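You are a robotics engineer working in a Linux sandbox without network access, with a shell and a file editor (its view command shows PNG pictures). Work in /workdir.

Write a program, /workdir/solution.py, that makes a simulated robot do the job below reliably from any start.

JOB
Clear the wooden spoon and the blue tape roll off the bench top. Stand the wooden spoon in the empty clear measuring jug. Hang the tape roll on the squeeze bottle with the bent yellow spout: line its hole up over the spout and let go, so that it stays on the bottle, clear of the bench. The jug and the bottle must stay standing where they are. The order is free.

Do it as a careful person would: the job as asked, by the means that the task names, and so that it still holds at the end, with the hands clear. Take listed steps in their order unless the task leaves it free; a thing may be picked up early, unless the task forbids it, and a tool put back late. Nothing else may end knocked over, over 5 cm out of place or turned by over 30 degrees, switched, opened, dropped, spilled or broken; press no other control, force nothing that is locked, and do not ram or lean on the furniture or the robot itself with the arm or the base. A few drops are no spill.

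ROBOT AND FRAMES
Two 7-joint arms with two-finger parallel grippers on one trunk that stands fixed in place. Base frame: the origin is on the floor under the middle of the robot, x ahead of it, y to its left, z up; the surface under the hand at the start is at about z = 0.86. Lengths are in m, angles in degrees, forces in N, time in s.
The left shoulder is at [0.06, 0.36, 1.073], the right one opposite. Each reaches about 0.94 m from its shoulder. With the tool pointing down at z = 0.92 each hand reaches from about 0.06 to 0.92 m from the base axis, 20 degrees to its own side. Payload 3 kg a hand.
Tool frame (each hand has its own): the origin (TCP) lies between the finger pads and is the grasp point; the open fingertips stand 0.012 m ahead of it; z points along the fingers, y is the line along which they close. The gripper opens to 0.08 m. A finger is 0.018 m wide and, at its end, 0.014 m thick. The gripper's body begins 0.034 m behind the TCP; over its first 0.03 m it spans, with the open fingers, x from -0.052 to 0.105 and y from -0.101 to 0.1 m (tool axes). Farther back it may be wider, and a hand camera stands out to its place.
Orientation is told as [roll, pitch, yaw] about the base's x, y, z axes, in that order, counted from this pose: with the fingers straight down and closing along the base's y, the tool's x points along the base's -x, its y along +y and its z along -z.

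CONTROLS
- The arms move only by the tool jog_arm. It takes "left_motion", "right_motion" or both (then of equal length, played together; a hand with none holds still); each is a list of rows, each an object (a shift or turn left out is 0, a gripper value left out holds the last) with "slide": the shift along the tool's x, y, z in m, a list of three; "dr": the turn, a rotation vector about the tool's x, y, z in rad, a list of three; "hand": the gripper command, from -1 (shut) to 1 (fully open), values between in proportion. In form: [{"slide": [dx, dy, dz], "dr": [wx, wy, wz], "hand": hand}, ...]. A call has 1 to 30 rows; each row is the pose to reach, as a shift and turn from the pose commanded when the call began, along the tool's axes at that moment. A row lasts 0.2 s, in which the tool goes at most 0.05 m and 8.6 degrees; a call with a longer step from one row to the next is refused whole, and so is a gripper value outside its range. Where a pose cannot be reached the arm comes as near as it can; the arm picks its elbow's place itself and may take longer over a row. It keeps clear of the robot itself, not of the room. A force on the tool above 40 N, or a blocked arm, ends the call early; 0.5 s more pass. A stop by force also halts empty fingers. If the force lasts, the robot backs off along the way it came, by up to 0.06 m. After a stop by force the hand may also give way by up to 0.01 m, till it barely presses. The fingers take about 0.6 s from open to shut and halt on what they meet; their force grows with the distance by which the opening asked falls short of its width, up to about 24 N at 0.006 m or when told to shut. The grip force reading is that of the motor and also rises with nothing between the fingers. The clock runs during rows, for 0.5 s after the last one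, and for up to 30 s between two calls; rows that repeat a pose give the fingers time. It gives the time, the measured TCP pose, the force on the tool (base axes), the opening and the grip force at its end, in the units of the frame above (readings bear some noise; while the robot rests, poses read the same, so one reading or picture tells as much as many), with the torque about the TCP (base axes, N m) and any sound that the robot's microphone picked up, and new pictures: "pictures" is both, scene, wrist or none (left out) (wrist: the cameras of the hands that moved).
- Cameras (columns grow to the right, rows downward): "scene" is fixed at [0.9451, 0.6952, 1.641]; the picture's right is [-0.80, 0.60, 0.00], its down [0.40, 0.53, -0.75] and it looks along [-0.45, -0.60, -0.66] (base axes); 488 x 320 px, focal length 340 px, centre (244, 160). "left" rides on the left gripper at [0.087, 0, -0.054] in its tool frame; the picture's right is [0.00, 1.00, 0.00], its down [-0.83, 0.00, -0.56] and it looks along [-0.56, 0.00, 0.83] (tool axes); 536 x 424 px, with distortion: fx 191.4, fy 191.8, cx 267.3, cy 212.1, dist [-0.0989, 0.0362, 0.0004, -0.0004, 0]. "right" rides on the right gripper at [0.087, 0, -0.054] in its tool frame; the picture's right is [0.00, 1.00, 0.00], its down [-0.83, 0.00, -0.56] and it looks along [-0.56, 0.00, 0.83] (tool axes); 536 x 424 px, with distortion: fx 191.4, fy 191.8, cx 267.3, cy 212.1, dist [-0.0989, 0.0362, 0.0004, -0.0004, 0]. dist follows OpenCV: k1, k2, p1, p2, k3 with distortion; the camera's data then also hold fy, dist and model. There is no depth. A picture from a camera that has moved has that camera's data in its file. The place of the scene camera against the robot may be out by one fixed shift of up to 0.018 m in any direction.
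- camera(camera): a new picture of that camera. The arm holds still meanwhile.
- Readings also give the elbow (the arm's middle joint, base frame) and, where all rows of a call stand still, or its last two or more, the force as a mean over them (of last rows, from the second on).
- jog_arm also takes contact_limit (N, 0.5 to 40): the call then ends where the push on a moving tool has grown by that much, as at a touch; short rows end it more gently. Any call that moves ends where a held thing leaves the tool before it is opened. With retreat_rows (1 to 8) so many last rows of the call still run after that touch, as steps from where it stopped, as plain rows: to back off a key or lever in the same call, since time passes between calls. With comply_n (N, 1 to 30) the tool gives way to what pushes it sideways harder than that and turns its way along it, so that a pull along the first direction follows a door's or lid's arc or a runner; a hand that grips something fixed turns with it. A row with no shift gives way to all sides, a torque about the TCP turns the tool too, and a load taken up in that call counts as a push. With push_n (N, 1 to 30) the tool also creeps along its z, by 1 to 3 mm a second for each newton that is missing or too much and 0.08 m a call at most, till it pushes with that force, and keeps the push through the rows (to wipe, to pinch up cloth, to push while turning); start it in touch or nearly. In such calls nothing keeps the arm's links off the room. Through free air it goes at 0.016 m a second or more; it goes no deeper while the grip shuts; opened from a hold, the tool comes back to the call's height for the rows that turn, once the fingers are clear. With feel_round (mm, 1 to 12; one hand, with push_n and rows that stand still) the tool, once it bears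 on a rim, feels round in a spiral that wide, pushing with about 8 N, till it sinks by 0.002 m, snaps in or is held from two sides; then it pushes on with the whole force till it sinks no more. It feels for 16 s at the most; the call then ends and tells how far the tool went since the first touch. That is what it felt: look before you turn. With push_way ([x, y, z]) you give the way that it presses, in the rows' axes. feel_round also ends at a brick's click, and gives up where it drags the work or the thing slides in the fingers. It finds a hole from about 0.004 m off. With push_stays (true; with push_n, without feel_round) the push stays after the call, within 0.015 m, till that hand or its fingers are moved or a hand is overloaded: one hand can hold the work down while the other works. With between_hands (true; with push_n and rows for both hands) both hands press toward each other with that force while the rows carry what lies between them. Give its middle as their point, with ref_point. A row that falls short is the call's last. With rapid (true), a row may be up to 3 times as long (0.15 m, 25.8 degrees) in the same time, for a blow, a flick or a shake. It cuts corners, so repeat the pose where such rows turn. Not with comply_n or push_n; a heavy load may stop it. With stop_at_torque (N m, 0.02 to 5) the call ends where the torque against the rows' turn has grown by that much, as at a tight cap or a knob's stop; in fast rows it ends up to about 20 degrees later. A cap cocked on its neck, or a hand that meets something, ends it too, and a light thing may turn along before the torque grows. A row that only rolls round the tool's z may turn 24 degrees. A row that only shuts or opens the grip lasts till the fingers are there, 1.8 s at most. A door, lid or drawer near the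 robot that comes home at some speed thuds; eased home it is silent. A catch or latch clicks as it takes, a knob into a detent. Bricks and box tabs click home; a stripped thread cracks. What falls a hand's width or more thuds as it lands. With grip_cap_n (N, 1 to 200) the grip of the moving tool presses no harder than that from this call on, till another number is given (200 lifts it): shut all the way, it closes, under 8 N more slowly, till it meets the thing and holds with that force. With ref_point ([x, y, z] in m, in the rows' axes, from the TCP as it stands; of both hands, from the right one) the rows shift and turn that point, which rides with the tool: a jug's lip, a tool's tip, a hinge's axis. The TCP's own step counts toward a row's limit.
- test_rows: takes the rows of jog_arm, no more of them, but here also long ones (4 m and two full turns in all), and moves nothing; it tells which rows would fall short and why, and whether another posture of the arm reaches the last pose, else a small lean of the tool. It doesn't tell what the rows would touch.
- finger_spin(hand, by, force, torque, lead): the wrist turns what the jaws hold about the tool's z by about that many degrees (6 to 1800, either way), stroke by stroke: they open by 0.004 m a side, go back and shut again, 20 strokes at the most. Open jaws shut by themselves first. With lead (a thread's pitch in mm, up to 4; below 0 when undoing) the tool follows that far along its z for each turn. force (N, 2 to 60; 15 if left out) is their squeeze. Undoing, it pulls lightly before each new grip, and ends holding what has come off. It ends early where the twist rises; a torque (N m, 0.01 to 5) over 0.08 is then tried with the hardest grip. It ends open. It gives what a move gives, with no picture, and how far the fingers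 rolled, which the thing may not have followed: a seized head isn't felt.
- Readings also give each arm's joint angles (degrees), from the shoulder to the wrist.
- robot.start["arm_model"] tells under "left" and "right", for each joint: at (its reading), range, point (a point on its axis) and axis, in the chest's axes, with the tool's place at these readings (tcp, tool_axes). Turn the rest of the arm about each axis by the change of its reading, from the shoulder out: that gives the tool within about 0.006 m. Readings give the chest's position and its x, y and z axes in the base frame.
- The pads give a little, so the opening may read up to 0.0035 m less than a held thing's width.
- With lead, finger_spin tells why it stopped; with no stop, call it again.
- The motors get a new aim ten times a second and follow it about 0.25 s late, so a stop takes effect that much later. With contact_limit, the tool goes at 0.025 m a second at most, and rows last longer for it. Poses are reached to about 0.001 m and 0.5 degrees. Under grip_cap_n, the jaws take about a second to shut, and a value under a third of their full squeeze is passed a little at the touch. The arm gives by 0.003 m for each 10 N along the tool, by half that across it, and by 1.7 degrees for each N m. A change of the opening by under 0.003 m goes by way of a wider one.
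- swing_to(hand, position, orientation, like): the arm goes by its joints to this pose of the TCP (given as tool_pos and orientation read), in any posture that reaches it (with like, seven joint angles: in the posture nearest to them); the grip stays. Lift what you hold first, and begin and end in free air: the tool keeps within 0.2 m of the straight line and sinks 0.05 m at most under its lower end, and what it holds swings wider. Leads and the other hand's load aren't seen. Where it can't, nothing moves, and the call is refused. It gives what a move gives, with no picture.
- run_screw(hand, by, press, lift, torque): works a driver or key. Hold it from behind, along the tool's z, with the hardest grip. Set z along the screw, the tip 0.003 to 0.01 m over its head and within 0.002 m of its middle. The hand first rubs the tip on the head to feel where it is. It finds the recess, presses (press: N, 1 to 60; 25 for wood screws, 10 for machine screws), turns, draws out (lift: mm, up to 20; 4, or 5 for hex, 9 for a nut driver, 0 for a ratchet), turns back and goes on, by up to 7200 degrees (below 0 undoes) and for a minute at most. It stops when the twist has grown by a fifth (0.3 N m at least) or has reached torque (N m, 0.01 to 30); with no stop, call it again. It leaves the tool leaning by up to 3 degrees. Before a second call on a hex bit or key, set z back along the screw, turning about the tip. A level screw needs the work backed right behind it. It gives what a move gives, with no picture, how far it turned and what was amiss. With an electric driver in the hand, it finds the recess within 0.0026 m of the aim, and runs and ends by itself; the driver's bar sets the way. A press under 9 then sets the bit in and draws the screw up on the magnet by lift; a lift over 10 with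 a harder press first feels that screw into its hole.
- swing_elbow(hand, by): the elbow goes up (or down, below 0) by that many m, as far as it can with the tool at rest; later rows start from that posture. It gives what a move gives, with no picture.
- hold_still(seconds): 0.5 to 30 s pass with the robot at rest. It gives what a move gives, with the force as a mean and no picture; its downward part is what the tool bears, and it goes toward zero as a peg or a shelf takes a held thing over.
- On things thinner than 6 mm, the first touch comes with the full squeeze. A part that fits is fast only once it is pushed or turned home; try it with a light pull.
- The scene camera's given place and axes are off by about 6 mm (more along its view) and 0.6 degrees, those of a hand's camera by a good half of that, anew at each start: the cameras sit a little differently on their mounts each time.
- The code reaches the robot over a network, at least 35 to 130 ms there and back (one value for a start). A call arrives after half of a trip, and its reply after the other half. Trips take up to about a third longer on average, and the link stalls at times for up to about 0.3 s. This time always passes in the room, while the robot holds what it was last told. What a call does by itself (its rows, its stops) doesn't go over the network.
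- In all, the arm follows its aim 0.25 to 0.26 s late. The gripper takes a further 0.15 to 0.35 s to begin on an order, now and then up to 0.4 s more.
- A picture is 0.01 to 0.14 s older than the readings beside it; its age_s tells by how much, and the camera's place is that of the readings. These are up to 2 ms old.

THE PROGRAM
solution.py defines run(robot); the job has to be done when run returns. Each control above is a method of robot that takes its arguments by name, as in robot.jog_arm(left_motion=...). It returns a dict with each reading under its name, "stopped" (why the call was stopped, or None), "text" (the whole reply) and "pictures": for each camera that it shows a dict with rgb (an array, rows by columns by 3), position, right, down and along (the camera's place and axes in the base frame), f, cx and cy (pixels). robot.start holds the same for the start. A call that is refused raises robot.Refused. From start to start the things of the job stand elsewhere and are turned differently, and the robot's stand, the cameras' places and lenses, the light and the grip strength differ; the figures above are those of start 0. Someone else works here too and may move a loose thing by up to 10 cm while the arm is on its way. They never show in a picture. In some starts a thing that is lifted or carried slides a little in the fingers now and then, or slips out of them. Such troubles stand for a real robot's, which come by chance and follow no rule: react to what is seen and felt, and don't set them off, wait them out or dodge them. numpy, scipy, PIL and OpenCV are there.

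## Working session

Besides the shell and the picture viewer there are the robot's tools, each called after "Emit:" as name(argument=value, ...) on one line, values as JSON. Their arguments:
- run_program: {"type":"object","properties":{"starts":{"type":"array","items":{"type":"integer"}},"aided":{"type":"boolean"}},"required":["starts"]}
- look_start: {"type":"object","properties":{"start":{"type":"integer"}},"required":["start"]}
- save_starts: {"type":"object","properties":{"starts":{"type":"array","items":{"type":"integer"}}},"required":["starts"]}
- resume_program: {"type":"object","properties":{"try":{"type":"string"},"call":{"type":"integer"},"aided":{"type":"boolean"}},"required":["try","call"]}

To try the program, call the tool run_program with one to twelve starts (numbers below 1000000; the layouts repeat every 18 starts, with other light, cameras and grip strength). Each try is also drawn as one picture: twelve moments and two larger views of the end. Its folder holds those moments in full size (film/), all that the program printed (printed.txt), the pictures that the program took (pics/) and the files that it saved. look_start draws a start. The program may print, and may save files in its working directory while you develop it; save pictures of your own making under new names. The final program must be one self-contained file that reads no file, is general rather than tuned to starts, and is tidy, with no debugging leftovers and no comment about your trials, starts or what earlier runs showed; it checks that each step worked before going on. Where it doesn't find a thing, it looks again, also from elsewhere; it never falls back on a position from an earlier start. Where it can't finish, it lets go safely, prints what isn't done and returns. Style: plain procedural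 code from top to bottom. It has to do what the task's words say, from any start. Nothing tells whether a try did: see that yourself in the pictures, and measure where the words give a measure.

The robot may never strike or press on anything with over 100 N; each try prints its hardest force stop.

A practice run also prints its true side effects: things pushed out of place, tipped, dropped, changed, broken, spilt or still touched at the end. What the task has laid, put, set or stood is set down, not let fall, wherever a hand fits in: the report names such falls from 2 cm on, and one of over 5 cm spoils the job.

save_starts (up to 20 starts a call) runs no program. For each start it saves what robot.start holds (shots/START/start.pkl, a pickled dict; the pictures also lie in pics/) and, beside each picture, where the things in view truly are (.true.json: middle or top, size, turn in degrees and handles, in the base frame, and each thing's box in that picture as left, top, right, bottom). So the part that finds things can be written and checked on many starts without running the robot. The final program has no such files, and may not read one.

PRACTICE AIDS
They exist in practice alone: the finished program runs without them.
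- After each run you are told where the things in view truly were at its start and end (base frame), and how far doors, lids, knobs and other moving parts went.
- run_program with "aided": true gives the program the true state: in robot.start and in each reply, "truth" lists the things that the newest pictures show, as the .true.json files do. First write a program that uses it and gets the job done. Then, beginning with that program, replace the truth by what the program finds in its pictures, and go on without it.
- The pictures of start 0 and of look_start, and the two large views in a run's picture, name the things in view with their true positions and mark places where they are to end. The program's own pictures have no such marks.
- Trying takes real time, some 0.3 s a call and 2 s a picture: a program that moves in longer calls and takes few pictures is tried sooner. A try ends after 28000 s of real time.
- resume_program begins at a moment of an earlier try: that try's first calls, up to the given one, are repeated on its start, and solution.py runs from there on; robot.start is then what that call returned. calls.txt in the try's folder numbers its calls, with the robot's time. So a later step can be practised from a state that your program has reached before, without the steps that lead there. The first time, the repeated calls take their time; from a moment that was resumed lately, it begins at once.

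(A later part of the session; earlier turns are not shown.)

```bash
cd /workdir && ls && wc -l src/*.py && cat src/a_head.py
```

```text
dev
final_v1.py
pics
runs
shots
solution.py
src
src_bak_a
src_bak_b
src_bak_c
src_bak_d
src_bak_e
src_bak_f
start0
  157 src/a_head.py
  373 src/b_vision.py
  269 src/c_arm.py
  133 src/d_move.py
  418 src/e_job.py
 1350 total
"""Stand the wooden spoon in the measuring jug and hang the tape roll on the squeeze bottle.

The wrist cameras survey the bench, and models of the four things are fitted to the pictures.
For each thing a hand and a grip are chosen that suit both the picking and the placing. Every
step is checked; after a setback the hand backs out and the job goes on from what is then seen.

Lengths are in metres and angles in degrees. A pose is a pair (position, rotation matrix).
"""
import itertools

import cv2
import numpy as np
from scipy import ndimage, optimize
from scipy.spatial.distance import cdist
from scipy.spatial.transform import Rotation, Slerp

BENCH = 0.86
UP = np.array([0.0, 0.0, 1.0])
TOOL_DOWN = np.diag([-1.0, 1.0, -1.0])
CAMERA = np.array([0.087, 0.0, -0.054])
HANDS = {'left': 1, 'right': -1}
WORK_AREA = (0.30, 1.05, -0.75, 0.75)
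PARKED = np.array([0.35, 0.62, 1.27])
# Places for each hand's camera, as (x, distances to its own side); the second set is a reserve.
LOOKOUTS, LOOKOUT_HEIGHT = [(0.58, (0.1, 0.44)), (0.5, (0.27, 0.6))], 1.28
CLUTTER_CELL, CLUTTER_HEIGHT = 0.006, 0.2
# Points beside or behind a camera are drawn this many pixels from the middle of its picture.
FAR_OFF = 4000

ELBOW_UP = np.array([0.0, 25.0, 0.0, 95.0, 0.0, 60.0, 0.0])
JOINT_MARGIN, STRAIGHTEST_ELBOW, MOST_FOLDED_WRIST = 6, 36, 140
# Balls that cover the forearm: distance back from the wrist, distance to the side, radius.
FOREARM = np.array([[0.0, 0.0, 0.06], [0.0, 0.075, 0.06], [0.06, 0.09, 0.036], [0.12, 0.085, 0.036],
                    [0.18, 0.05, 0.05], [0.22, 0.0, 0.06], [0.3, 0.0, 0.06]])

# Spoon: x runs from its middle to the tip of the bowl.
SPOON_HALF = 0.1495
# How far ahead of the TCP the handle of the held spoon passes between the pads.
HANDLE_DEPTH = 0.009
# Jug: the origin is under the middle of its rim, x points to the pouring lip.
RIM_RADIUS, RIM_HEIGHT = 0.0545, 0.109
# Tape roll: the origin is its middle, z is its axis.
TAPE_OUTER, TAPE_CORE, TAPE_HALF, TAPE_WALL = 0.0595, 0.0408, 0.0095, 0.0478
# Bottle: the origin is under its axis, x points along the spout; rows are (x, z, radius).
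SPOUT = np.array([[0.0, 0.166, 0.003], [0.0, 0.193, 0.003], [0.004, 0.203, 0.003],
                  [0.014, 0.2075, 0.003], [0.029, 0.206, 0.003], [0.040, 0.200, 0.003],
                  [0.050, 0.189, 0.0026], [0.065, 0.171, 0.0013]])

# Ways for the roll onto the bottle: first its front edge dips under the tip of the spout, then
# its back comes down over the cap. Each has a cost and rows of (tilt, mm along, mm above the bench).
# Steep ways leave more room round the spout, flat ones ask less of the arm's reach.
THREADINGS = [
    (0, [(20, 50, 265), (50, 66, 230), (58, 64, 202), (62, 48, 192), (62, 30, 192),
         (48, 20, 188), (36, 20, 182), (28, 22, 176), (21, 26, 172)]),
    (1.5, [(20, 50, 265), (38, 60, 230), (42, 60, 206), (50, 52, 196), (50, 40, 192),
           (50, 28, 188), (44, 20, 186), (32, 22, 178), (21, 26, 172)]),
    (5, [(20, 50, 265), (34, 56, 224), (38, 54, 206), (40, 42, 194), (40, 30, 186),
         (36, 22, 182), (32, 22, 178), (28, 22, 176), (21, 26, 172)])]
# Costs and angles by which the fingers hold the roll ahead of its side. Let go from farther back,
# it can swing off the cap and slide down the bottle.
AHEAD_OF_SIDE = [(0, 30), (0.3, 45), (0.5, 15), (2.5, 0)]

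# Each thing's way home is gone in stages, with a look before each: (first pose, end, how far short
# of its aim a touch may stop it). The roll's last stage only corrects for a last slide in the fingers.
STAGES = {'spoon': [(0, 2, 0.005), (2, 3, 0.005), (3, 4, 0.02)],
          'tape': [(0, 2, 0.005), (2, 4, 0.005), (4, 7, 0.005), (7, 9, 0.005), (8, 9, 0.005)]}
HOMES = {'spoon': 'jug', 'tape': 'bottle'}
ATTEMPTS = 12
# The costs of laying a thing down to take it anew and of first sliding the spoon along the bench.
REGRIP_COST, SLIDING_COST = 14, 5
# The crowding above which the arm feels its way.
TIGHT = 1.5

# Least scores at which a thing counts as seen, and as seen so well that no search is needed.
SURE = {'spoon': 0.25, 'tape': 0.35, 'bottle': 0.22, 'jug': 0.13}
CLEAR = {'spoon': 0.45, 'tape': 0.6, 'bottle': 0.35, 'jug': 0.25}
# Least share of a thing that must show past the hand for its place to be checked.
LEAST_SHOWN = {'spoon': 0.2, 'tape': 0.2, 'bottle': 0.65, 'jug': 0.55}
# Openings of the gripper.
OPEN_TO_PICK = {'spoon': 0.04, 'tape': 0.05}
OPEN_TO_LEAVE = {'spoon': 0.04, 'tape': 0.032}
LEAST_WIDTH = {'spoon': 0.006, 'tape': 0.012}


# ---------------------------------------------------------------- geometry

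def turn(axis, degrees):
    return Rotation.from_euler(axis, degrees, degrees=True).as_matrix()


def turn_by(vector):
    return Rotation.from_rotvec(vector).as_matrix()


def rotation_vector(matrix):
    return Rotation.from_matrix(matrix).as_rotvec()


def heading(vector):
    return np.degrees(np.arctan2(vector[1], vector[0]))


def placed(pose, points):
    return pose[0] + np.asarray(points) @ pose[1].T


def compose(outer, inner):
    return placed(outer, inner[0]), outer[1] @ inner[1]


def inverse(pose):
    return -pose[0] @ pose[1], pose[1].T


def standing(x, y, yaw, z=BENCH):
    return np.array([x, y, z]), turn('z', yaw)


def shifted(pose, shift):
    return pose[0] + shift, pose[1]


def apart(first, second):
    """Distance and angle between two poses."""
    return (np.linalg.norm(first[0] - second[0]),
            np.degrees(np.linalg.norm(rotation_vector(first[1].T @ second[1]))))


def stacked(poses):
    return np.array([pose[0] for pose in poses]), np.array([pose[1] for pose in poses])


def around(pose, reach):
    return pose[0][0] - reach, pose[0][0] + reach, pose[0][1] - reach, pose[0][1] + reach


def circle(radius, z, count=32, x=0.0):
    angle = np.linspace(0, 2 * np.pi, count, endpoint=False)
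    return np.stack([x + radius * np.cos(angle), radius * np.sin(angle), np.full(count, z)], 1)


def ball(centre, radius):
    ways = np.array([w for w in itertools.product((-1, 0, 1), repeat=3) if any(w)], float)
    return np.asarray(centre) + radius * ways / np.linalg.norm(ways, axis=1, keepdims=True)


def spoon_in_jug(toward, lean, tip):
    """The spoon in the jug's frame, bowl down, its handle leaning toward a heading."""
    spin = turn('z', toward + 180) @ turn('y', 90 - lean)
    return turn('z', toward) @ tip - SPOON_HALF * spin[:, 0], spin


def tape_on_bottle(tilt, x, z, spin=0):
    """The roll in the bottle's frame, front edge down by tilt; x and z are in mm."""
    return np.array([x, 0, z]) / 1000, turn('y', tilt) @ turn('z', spin)
```

```bash
cd /workdir && cat src/e_job.py
```

```text
# ---------------------------------------------------------------- planning the two moves

def grips(name):
    """Ways to hold a lying thing, as (cost, pose of the thing in the tool frame).

    The hand leans back about its closing axis, which keeps it more upright when the thing is
    tilted forward; its camera is behind (0) or in front (180).
    """
    if name == 'spoon':
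        ways = [(near + level + camera / 75, [-back, 0, 0.008 + 0.00011 * abs(lean)], lean, camera)
                for near, back in ((0, 0.055), (1, 0.025), (1, 0.085), (3, 0.12), (3, -0.005), (3, -0.04))
                for level, lean in ((0, 8), (1, -6), (2, 20)) for camera in (0, 180)]
    else:
        ways = [(cost, [0, side * TAPE_WALL, 0.008], lean, camera) for side in (-1, 1) for cost, lean, camera in
                ((0, 20, 0), (0.5, 8, 0), (0, 20, 180), (0.5, 8, 180), (0.5, 32, 180), (2, 41, 180))]
    return [(cost, inverse((np.array(place), turn('y', -lean) @ turn('z', camera) @ TOOL_DOWN)))
            for cost, place, lean, camera in ways]


def drawn_back(tool, distance):
    return shifted(tool, -distance * tool[1][:, 2])


def picking_paths(name, pose, grip):
    """Tool poses high over, just over and at a lying thing; the roll can be taken anywhere round."""
    yaws = range(0, 360, 15) if name == 'tape' else [0]
    tools = [compose(compose(pose, (np.zeros(3), turn('z', yaw))), inverse(grip)) for yaw in yaws]
    return [[shifted(tool, up * UP) for up in (0.09, 0.03, 0)] for tool in tools]


def placing_paths(job, name, grip):
    """Costs and tool poses of the ways to bring a thing home; the last pose is the hand's way off."""
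    if name == 'spoon':
        tips = [[-0.02, 0, z] for z in (0.145, 0.085, 0.03, 0.002)]
        ways = [(1.0 * (np.cos(np.radians(toward)) > 0.8),
                 [compose(job['things']['jug'], spoon_in_jug(toward, 30, tip)) for tip in tips])
                for toward in range(0, 360, 15)]
    else:
        bottle, side = job['things']['bottle'], np.sign(inverse(grip)[0][1])
        ways = [(cost + more, [compose(bottle, tape_on_bottle(*row, -side * ahead)) for row in rows])
                for cost, rows in THREADINGS for more, ahead in AHEAD_OF_SIDE]
    paths = [[compose(pose, inverse(grip)) for pose in poses] for _, poses in ways]
    return [cost for cost, _ in ways], [path + [drawn_back(path[-1], 0.06)] for path in paths]


def plan_placing(job, name, hand, grip, tried=()):
    costs, paths = placing_paths(job, name, grip)
    costs = [cost + tried.count(number) ** 2 / 2 for number, cost in enumerate(costs)]
    return best_path(job, hand, paths, costs, finger_balls(OPEN_TO_LEAVE[name]), name, HOMES[name])


def plan_picking(job, name):
    """The least cost of picking and placing, with its hand, style, grip, path number and first posture.

    Where no grip serves for both, the thing is first moved to a place with more room.
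    """
    picks = []
    for hand, (style, (cost, grip)) in itertools.product(HANDS, enumerate(grips(name))):
        paths = picking_paths(name, job['things'][name], grip)
        more, number, posture = best_path(job, hand, paths, np.zeros(len(paths)), np.zeros((0, 4)), name)
        failures = job['failed'].count((name, hand, style))
        picks.append((cost + more + 1.5 * failures ** 2, hand, style, grip, number, posture))
    least, plan = np.inf, None
    for cost, hand, style, grip, number, posture in sorted(picks, key=lambda pick: pick[0]):
        if cost < least:
            cost += min(plan_placing(job, name, hand, grip)[0], REGRIP_COST)
        if cost < least:
            least, plan = cost, (hand, style, grip, number, posture)
    return least, plan


def room_around(job, name, pose):
    """How far each part of a thing would be from anything else, if it lay at a pose."""
    others = np.vstack([thing_balls(other, at) for other, at in job['things'].items() if other != name])
    points = thing_balls(name, pose)[:, :3]
    return np.minimum((cdist(points[:, :2], others[:, :2]) - others[:, 3]).min(1), clutter_room(job, points)[1])


def roomy_places(job, name, lay, yaws):
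    """Costs and poses of places for a thing that lay at a pose, the best first."""
    # Between the places where the things stand there is sure to be bench.
    corners = np.array([pose[0][:2] for pose in (lay, *job['things'].values())])
    xs, ys = (np.linspace(low, high, int((high - low) / 0.02) + 2) for low, high in zip(corners.min(0), corners.max(0)))
    places = []
    for x, y, yaw in itertools.product(xs, ys, yaws):
        pose = np.array([x, y, lay[0][2]]), turn('z', yaw) @ lay[1]
        room = room_around(job, name, pose)
        if room.min() > 0.02:
            cost = 60 * np.mean(np.maximum(1 - room / 0.13, 0) ** 2) + 5 * apart(lay, pose)[0] + abs(yaw) / 100
            places.append((cost, pose))
    return sorted(places, key=lambda place: place[0])


def plan_sliding(job):
    """The least cost of sliding the spoon clear and then taking it, with its hand, path and first posture."""
    lay = job['things']['spoon']
    least_room = min(room_around(job, 'spoon', lay).min(), 0.015) - 0.002
    shifts, costs, paths = [], [], []
    for _, pose in roomy_places(job, 'spoon', lay, [0]):
        shift = pose[0] - lay[0]
        if len(shifts) < 6 and all(np.linalg.norm(shift - other) > 0.05 for other in shifts):
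            on_the_way = (shifted(lay, part * shift) for part in np.arange(1, 12) / 12)
            if all(room_around(job, 'spoon', passed).min() > least_room for passed in on_the_way):
                shifts.append(shift)
    for shift in shifts:
        cost = plan_picking({**job, 'things': {**job['things'], 'spoon': shifted(lay, shift)}}, 'spoon')[0]
        for x, yaw in itertools.product((0.105, 0.04, -0.03, -0.1), range(0, 360, 30)):
            tool = compose(lay, ([x, 0, 0.014], turn('z', yaw) @ TOOL_DOWN))
            paths.append([shifted(tool, step) for step in (0.09 * UP, 0.025 * UP, 0, shift / 3, shift / 1.5, shift)])
            costs.append(cost + 5 * np.linalg.norm(shift) + (x < 0.1))
    least, plan = np.inf, None
    for hand in HANDS if paths else ():
        cost, number, posture = best_path(job, hand, paths, costs, np.zeros((0, 4)), 'spoon')
        if cost < least:
            least, plan = cost, (hand, [compose(inverse(lay), tool) for tool in paths[number]], posture)
    return least + SLIDING_COST * (1 + job['failed'].count('sliding')), plan


# ---------------------------------------------------------------- the steps of the job

def is_home(job, name):
    return name in job['things'] and job['things'][name][0][2] > BENCH + 0.05


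def locate(job, views, name, area):
    """Pose and score of a thing within an area; once lifted, it may also be at its goal."""
    things = job['things']
    fits = [{'spoon': find_spoon, 'tape': find_tape, 'bottle': find_bottle, 'jug': find_jug}[name](views, area)]
    if name == 'spoon' and name in job['lifted'] and 'jug' in things:
        fits.append(find_standing_spoon(views, things['jug']))
    if name == 'bottle' and 'tape' in job['lifted']:
        fits.append(refit(views, name, things[name]))
    if name == 'tape' and name in job['lifted'] and 'bottle' in things:
        fits.append(find_hanging_tape(views, things['bottle']))
    return max(fits, key=lambda fit: fit[1])


def look_out(job, hand, x, sides):
    """Views of the bench from places on the hand's own side; it ends parked."""
    spin, shots = turn('y', 15) @ TOOL_DOWN, []
    for y in sides:
        travel_near(job, hand, ([x, HANDS[hand] * y, LOOKOUT_HEIGHT] - spin @ CAMERA, spin))
        shots.append(take_view(job, hand))
    park(job, hand)
    if hand not in job['camera_error']:
        job['camera_error'][hand] = camera_error([job['first_views'][hand], *shots])
    return [in_base_frame(corrected(job, view)) for view in shots]


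def survey(job):
    """Look over the whole bench, and from further places if a thing is not seen."""
    for hand in HANDS:
        park(job, hand)
        set_opening(job, hand, 0.08)
    things, unseen, views = job['things'], ['jug', 'bottle', 'spoon', 'tape'], []
    for x, sides in LOOKOUTS:
        latest = [view for hand in HANDS for view in look_out(job, hand, x, sides)]
        views += latest
        for name in list(unseen):
            pose, score = locate(job, latest, name, WORK_AREA)
            if score > SURE[name]:
                things[name] = pose
                unseen.remove(name)
            elif name in HOMES:
                things.pop(name, None)
        if not unseen:
            break
    views += [in_base_frame(corrected(job, view)) for view in job['first_views'].values()]
    job['clutter'] = map_clutter(views, things)
    job['surveyed'] = True


def strayed(name, known, pose):
    """How far a thing lies from its known place; a spoon moved along its handle matters less."""
    return np.linalg.norm(placed(inverse(known), pose[0]) * [0.3 if name == 'spoon' else 1, 1, 1])


def moved(job, name):
    """The setback of a thing that has left its place; an empty hand then surveys the bench anew."""
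    job['surveyed'] = bool(job['held'])
    return Setback(f'the {name} has been moved')


def look_again(job, hand, name):
    """Find a thing anew from close by; where it has been moved, the plan no longer holds."""
    known = job['things'][name]
    views = [look(job, hand)]
    pose, score = refit(views, name, known)
    if score < CLEAR[name]:
        found, better = locate(job, views, name, around(known, 0.2))
        if better > 1.3 * score:
            pose, score = found, better
    if score < SURE[name]:
        job['surveyed'] = False
        raise Setback(f'the {name} is not where it was')
    job['things'][name] = pose
    if strayed(name, known, pose) > 0.02 or apart(known, pose)[1] > 12:
        raise moved(job, name)


def check_place(job, hand, name):
    """Make sure that a thing is still in its place, if enough of it shows past the hand."""
    known = job['things'][name]
    view = look(job, hand)
    if sample(view['valid'], project(view, thing_balls(name, known)[:, :3])).mean() > LEAST_SHOWN[name]:
        pose, score = refit([view], name, known)
        if score < 0.7 * SURE[name] or strayed(name, known, pose) > 0.007:
            raise moved(job, name)


def close_on(job, hand, name, tool):
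    """Go down round a lying thing and shut the fingers, with their tips just off the bench."""
    follow(job, hand, [tool], 0.003, contact_limit=4)
    if job['now']['stopped'] or tool_pose(job, hand)[0][2] < tool[0][2] - 0.0007:
        follow(job, hand, [shifted(tool_pose(job, hand), 0.001 * UP)], 0.003)
    set_opening(job, hand, 0)
    if job['now']['stopped'] or not LEAST_WIDTH[name] < opening(job, hand) < 2.6 * LEAST_WIDTH[name]:
        set_opening(job, hand, OPEN_TO_PICK[name])
        raise Setback(f'the fingers did not close on the {name}')


def hover_over(job, hand, name, posture, width):
    take_turn(job, hand)
    set_opening(job, hand, width)
    travel(job, hand, posture)
    settle_elbow(job, hand, posture)
    look_again(job, hand, name)


def close_in(job, hand, name, path):
    """Feel the way down to just over a lying thing, and see that it is still there."""
    if not is_passable(job, hand, path, name):
        raise Setback(f'there is no room to get at the {name} in this way')
    follow(job, hand, [path[1]], 0.005, contact_limit=6)
    check_place(job, hand, name)


def slide_spoon(job, hand, way, posture):
    """Set the shut fingertips on the spoon and draw it along the bench under light pressure."""
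    job['trying'] = 'sliding'
    hover_over(job, hand, 'spoon', posture, 0.002)
    path = [compose(job['things']['spoon'], tool) for tool in way]
    close_in(job, hand, 'spoon', path)
    follow(job, hand, [path[2]], 0.003, slack=0.012, contact_limit=2)
    job['surveyed'] = False
    end = shifted(tool_pose(job, hand), path[-1][0] - path[2][0])
    follow(job, hand, [end], 0.005, slack=0.015, push_n=3, contact_limit=12)
    follow(job, hand, [shifted(end, 0.09 * UP)], 0.015)


def pick_up(job, name, hand, style, grip, number, posture):
    job['trying'] = name, hand, style
    hover_over(job, hand, name, posture, OPEN_TO_PICK[name])
    path = picking_paths(name, job['things'][name], grip)[number]
    close_in(job, hand, name, path)
    close_on(job, hand, name, path[2])
    grip = shifted(grip, compose(inverse(tool_pose(job, hand)), path[2])[0] * [1, 0, 1])
    job['held'] = {'name': name, 'hand': hand, 'pose': grip, 'lay': job['things'].pop(name),
                   'path': path, 'posture': posture, 'way_out': [], 'tried': []}
    job['lifted'].add(name)
    follow(job, hand, [path[0]], 0.015)


def plan_laying(job):
    """Tool poses and first posture for laying the held thing down, begun higher if it hangs lower."""
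    held = job['held']
    lowest = thing_balls(held['name'], compose(held['path'][-1], held['pose']))[:, 2].min()
    rises = np.outer([max(BENCH - lowest, 0), 0, 0.002], UP)
    way = [compose(inverse(held['lay']), shifted(tool, rise)) for tool, rise in zip(held['path'], rises)]
    costs, poses = zip((REGRIP_COST, held['lay']), *roomy_places(job, held['name'], held['lay'], (0, -40, 40))[:80])
    paths = [[compose(pose, tool) for tool in way] for pose in poses]
    _, number, posture = best_path(job, held['hand'], paths, costs, np.zeros((0, 4)))
    return (paths[0], held['posture']) if number is None else (paths[number], posture)


def put_aside(job):
    """Lay the held thing back on the bench, to take it anew or to give up safely."""
    name, hand = job['held']['name'], job['held']['hand']
    path, posture = plan_laying(job)
    travel(job, hand, posture)
    settle_elbow(job, hand, posture)
    follow(job, hand, path[1:], 0.004, slack=0.02, contact_limit=8)
    job.update(held=None, surveyed=False)
    set_opening(job, hand, OPEN_TO_PICK[name])
    follow(job, hand, path[:1], 0.015)


def way_home(job):
    """Path number and first posture for the held thing, as it now lies in the fingers."""
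    held = job['held']
    cost, number, posture = plan_placing(job, held['name'], held['hand'], held['pose'], held['tried'])
    if not np.isfinite(cost):
        job['surveyed'] = False
        raise Setback(f"the {held['name']} cannot be brought home in this grip")
    return number, posture


def bring_home(job):
    """Take the held thing home in stages, checking the grip and the goal before each."""
    held = job['held']
    name, hand = held['name'], held['hand']
    look(job, hand)
    travel(job, hand, viewing_posture(job, hand, way_home(job)[1], HOMES[name]))
    look_again(job, hand, HOMES[name])
    number, posture = way_home(job)
    planned = held['pose']
    held['tried'].append(number)
    travel(job, hand, posture)
    settle_elbow(job, hand, posture)
    for first, last, slack in STAGES[name]:
        check_place(job, hand, HOMES[name])
        path = placing_paths(job, name, held['pose'])[1][number]
        held['way_out'] = path[:first][::-1]
        far, angle = apart(planned, held['pose'])
        if far > 0.015 or angle > 10 or not is_passable(job, hand, path[first:], name, HOMES[name]):
            raise Setback(f'the {name} has shifted in the fingers')
        follow(job, hand, path[first:last], 0.005, slack=slack, contact_limit=5)
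    job['things'][name] = compose(tool_pose(job, hand), held['pose'])
    job.update(held=None, trying=None, surveyed=False)
    set_opening(job, hand, OPEN_TO_LEAVE[name])
    follow(job, hand, path[-1:], 0.01)


def take_turn(job, hand):
    """Only one arm works at a time."""
    if job['hand'] != hand:
        park(job, job['hand'])
    job['hand'] = hand


def back_out(job):
    """After a setback, leave the tight place by the way that the hand came."""
    hand, held = job['hand'], job['held']
    try:
        if held:
            follow(job, hand, held['way_out'] or [tool_pose(job, hand)], 0.008)
            held['way_out'] = []
        elif tool_pose(job, hand)[0][2] < BENCH + 0.25:
            follow(job, hand, [shifted(tool_pose(job, hand), 0.06 * UP)], 0.005, slack=0.03, contact_limit=6)
    except (Setback, job['robot'].Refused) as setback:
        print('While backing out:', setback)


def attempt(job, name):
    """Do what is left to do for one thing; true once the pictures show it at home."""
    if job['held'] and not job['surveyed']:
        put_aside(job)
    if not job['surveyed']:
        survey(job)
    if is_home(job, name):
        return True
    if not job['held']:
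        for needed in (name, HOMES[name]):
            if needed not in job['things']:
                raise Impasse(f'the {needed} is nowhere to be seen')
        cost, plan = plan_picking(job, name)
        if name == 'spoon' and cost > 2 * SLIDING_COST:
            less, sliding = plan_sliding(job)
            if less < cost:
                slide_spoon(job, *sliding)
                return False
        if plan is None:
            raise Impasse(f'no hand can get at the {name}')
        pick_up(job, name, *plan)
    bring_home(job)
    return False


def wind_up(job):
    """Leave nothing in the fingers, see how things stand and take both hands clear."""
    for _ in range(3):
        try:
            if job['held']:
                put_aside(job)
            if not job['surveyed']:
                survey(job)
            for hand in HANDS:
                park(job, hand)
            return
        except (Setback, job['robot'].Refused) as setback:
            print('Setback:', setback)
            back_out(job)


def move_thing(job, name):
    """Bring one thing home, trying again after setbacks."""
    for _ in range(ATTEMPTS):
        try:
            if attempt(job, name):
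                break
        except (Setback, job['robot'].Refused) as setback:
            print('Setback:', setback)
            job['failed'].append(job['trying'])
            back_out(job)
        except Impasse as impasse:
            print('Impasse:', impasse)
            break
    wind_up(job)


def run(robot):
    job = {'robot': robot, 'now': robot.start, 'arms': {hand: arm_model(robot.start, hand) for hand in HANDS},
           'camera_error': {}, 'things': {}, 'clutter': np.ones((2, 1, 1, 1)), 'surveyed': False, 'lifted': set(),
           'hand': 'left', 'held': None, 'trying': None, 'failed': []}
    job['first_views'] = {hand: wrist_view(job, hand, robot.start) for hand in HANDS}
    # The second round is for a thing that the other one was in the way of, or that has come off again.
    for name in 2 * list(HOMES):
        move_thing(job, name)
        if job['held']:
            print(f"The {job['held']['name']} could not be laid down.")
            break
    for name, home in HOMES.items():
        if job['surveyed'] and is_home(job, name):
            print(f'Done: the {name} is at the {home}.')
        else:
            print(f'Not done: the {name} is not seen at the {home}.')
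```

```bash
cd /workdir && cat dev/hook.py && cat dev/t64.py && cat dev/mk.sh && cat dev/ed.py
```

```text
# ======== development wrapper
import pickle as _pk, time as _tm
_run=run; _ALL=[]; _LOG=[]; _SH=[]; _J={}
def _log(*a): _LOG.append(' '.join(str(x) for x in a))
class _Spy:
    def __init__(s,r): s.r=r; s.start=r.start; s.Refused=r.Refused; s.last=r.start; s.truth={}; s.n=0
    def jog_arm(s,**k):
        s.n+=1; s.last=s.r.jog_arm(**k)
        if s.last['stopped']: _log('STOP',s.n,s.last['t'],s.last['stopped'])
        h=[x for x in k if x.endswith('_motion')][0][:-7]; r=s.last
        _ALL.append('%d t%.1f %s %d %s %s F%s w%s g%s %s'%(s.n,r['t'],h[0],len(k[h+'_motion']),r[h+'_tool_pos'],r[h+'_orientation'],r[h+'_wrist_force'],r[h+'_gripper_width'],r[h+'_grasp_force'],r['text'].count('sound') and [l for l in r['text'].splitlines() if 'sound' in l]))
        return s.last
    def __getattr__(s,n):
        def f(**k):
            s.n+=1; r=getattr(s.r,n)(**k)
            if n=='swing_to': _log('  swing',s.n,'%.1fs'%(r['t']-s.last['t']),np.round(np.array(r[k['hand']+'_joint angles'])-k['like']),np.round(1000*(np.array(r[k['hand']+'_tool_pos'])-k['position']),1)); s.last=r
            if n=='camera':
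                d={a:b for a,b in s.last.items() if a!='pictures'}; d['pictures']=r['pictures']; d['truth']=r.get('truth'); d['n']=s.n
                j=_J['job']; d['held']=j['held'] and {a:b for a,b in j['held'].items() if a!='view'}; d['things']=dict(j['things']); d['cam']=dict(j['camera_error']); _SH.append(d)
                s.truth={t['name']:t for t in r.get('truth') or []}
            return r
        return f
_N={'spoon':'wooden spoon','tape':'masking tape roll','bottle':'wash bottle','jug':'cloudy measuring jug'}
def _err(job,name,pose):
    t=job['robot'].truth.get(_N[name])
    if not t or pose is None: return ''
    c={'spoon':[0,0,.002],'tape':[0,0,0],'bottle':[.015,0,.1045],'jug':[-.0135,0,.0545]}[name]
    return 'err %s'%np.round(1000*(placed(pose,c)-t['centre'])).astype(int)
def _wrap(name,after):
    f=globals()[name]
    def g(*a,**k):
        r=f(*a,**k); after(r,*a,**k); return r
    globals()[name]=g
_r=lambda x,n=3:np.round(x,n)
_pt=globals()['tool_pose']
def tool_pose(job,hand): _J['job']=job; return _pt(job,hand)
_wrap('plan_picking',lambda r,job,name:_log('plan',name,'cost %.1f'%r[0],r[1] and (r[1][0],'style',r[1][1],'path',int(r[1][3]),_r(r[1][4],0).tolist()),'t',job['now']['t']))
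_wrap('plan_sliding',lambda r,job:_log('slide cost %.1f'%r[0],r[1] and (r[1][0],_r(r[1][1][2][0]).tolist(),_r(r[1][1][-1][0]).tolist())))
_wrap('locate',lambda r,job,v,name,area:_log('  locate',name,_r(r[0][0]),*_J.get('sc')))
for _f in ('find_spoon','find_tape','find_bottle','find_jug'): _wrap(_f,lambda r,*a:_J.__setitem__('sc',[round(r[1],2)]))
for _f in ('find_standing_spoon','find_hanging_tape'): _wrap(_f,lambda r,*a:_J['sc'].append(round(r[1],2)))
_wrap('fit_held',lambda r,v,name,last:_log('  held',name,'s%.2f'%r[1],_r(1000*r[0][0],1),'turn',_r(np.degrees(rotation_vector(r[0][1]@last[1].T)),1),'w',v['opening'],_err(_J['job'],name,compose(_pt(_J['job'],_J['job']['hand']),r[0]))))
_wrap('refit',lambda r,v,name,g:len(v)==1 and _log('  refit',_J['job']['robot'].n,name,'s%.2f'%r[1],_r(1000*(r[0][0]-g[0])[:2],1),round(heading((g[1].T@r[0][1])[:,0]),1),_err(_J['job'],name,r[0])))
_wrap('way_home',lambda r,job:_log('place',r[0],_r(r[1],0)))
_SHORT=[]
def print(*a): _log('>>',*a); _SHORT.append(' '.join(map(str,a))+' @%d'%_J['job']['robot'].n)
def run(robot):
    import builtins
    spy=_Spy(robot)
    if robot.start['t']>0:
        spy.start=dict(robot.start)
        for h in HANDS:
            job={'robot':robot,'now':spy.start}; set_opening(job,h,.08)
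            if _pt(job,h)[0][2]<1.1: follow({**job,'held':None},h,[shifted(_pt(job,h),.2*UP)],.02); set_opening(job,h,.08)
            spy.start={**spy.start,**job['now']}
        job={'robot':robot,'now':spy.start,'held':None}
        for h in HANDS: follow(job,h,[(np.array([.55,.225*HANDS[h],1.25]),TOOL_DOWN)],.04,slack=.05)
        spy.start={**spy.start,**job['now'],'pictures':{h:robot.camera(camera=h)['pictures'][h] for h in HANDS}}
    try: _run(spy)
    finally:
        _pk.dump({'start':dict(robot.start),'shots':_SH},open('shots.pkl','wb')); open('all.txt','w').write('\n'.join(_ALL)+'\n'); open('log.txt','w').write('\n'.join(_LOG)+'\n')
        builtins.print('\n'.join(_SHORT))
from lib import *
import lib
def one(a):
    x,y,yaw=a; job=layout_job(1); job['things']['bottle']=standing(x,y,yaw); job['things'].pop('tape'); out=[]
    for name,ah,el,extra in(('now',AHEAD_OF_SIDE,36,[]),('back',AHEAD_OF_SIDE+[(5,-20),(6,-40)],36,[]),('elbow',AHEAD_OF_SIDE,26,[]),('lean',AHEAD_OF_SIDE,36,[(50,180),(58,180),(32,0),(41,0)])):
        lib.AHEAD_OF_SIDE=ah; lib.STRAIGHTEST_ELBOW=el
        G=[g for c,g in grips('tape')]+[inverse((np.array([0,s*TAPE_WALL,.008]),turn('y',-l)@turn('z',c)@TOOL_DOWN)) for s in(-1,1) for l,c in extra]
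        C=[(plan_placing(job,'tape',h,g)[:2],h,k) for h in HANDS for k,g in enumerate(G)]; b=min(C,key=lambda c:c[0][0]); out.append('%s %.1f %s %d p%s'%(name,b[0][0],b[1][0],b[2],b[0][1]))
    return a,out
import multiprocessing as mp
for a,o in mp.Pool(2).map(one,[(x,.18,yaw) for x in(.76,.78,.80) for yaw in(-60,-35,-10,15,40)],1): print(a,' | '.join(o))
#!/bin/bash
cd /workdir
cat src/[a-z]_*.py > solution.py
[ "$1" = final ] || cat dev/hook.py >> solution.py
python3 -c "import ast;ast.parse(open('solution.py').read())" && wc -l solution.py
def sub(f,*pairs):
    s=open(f).read()
    for a,b in pairs:
        assert a in s,(f,a)
        s=s.replace(a,b)
    open(f,'w').write(s)
def swap(f,start,end,text):
    s=open(f).read(); a=s.index(start); b=s.index(end,a) if end else len(s)
    open(f,'w').write(s[:a]+text+s[b:])
```

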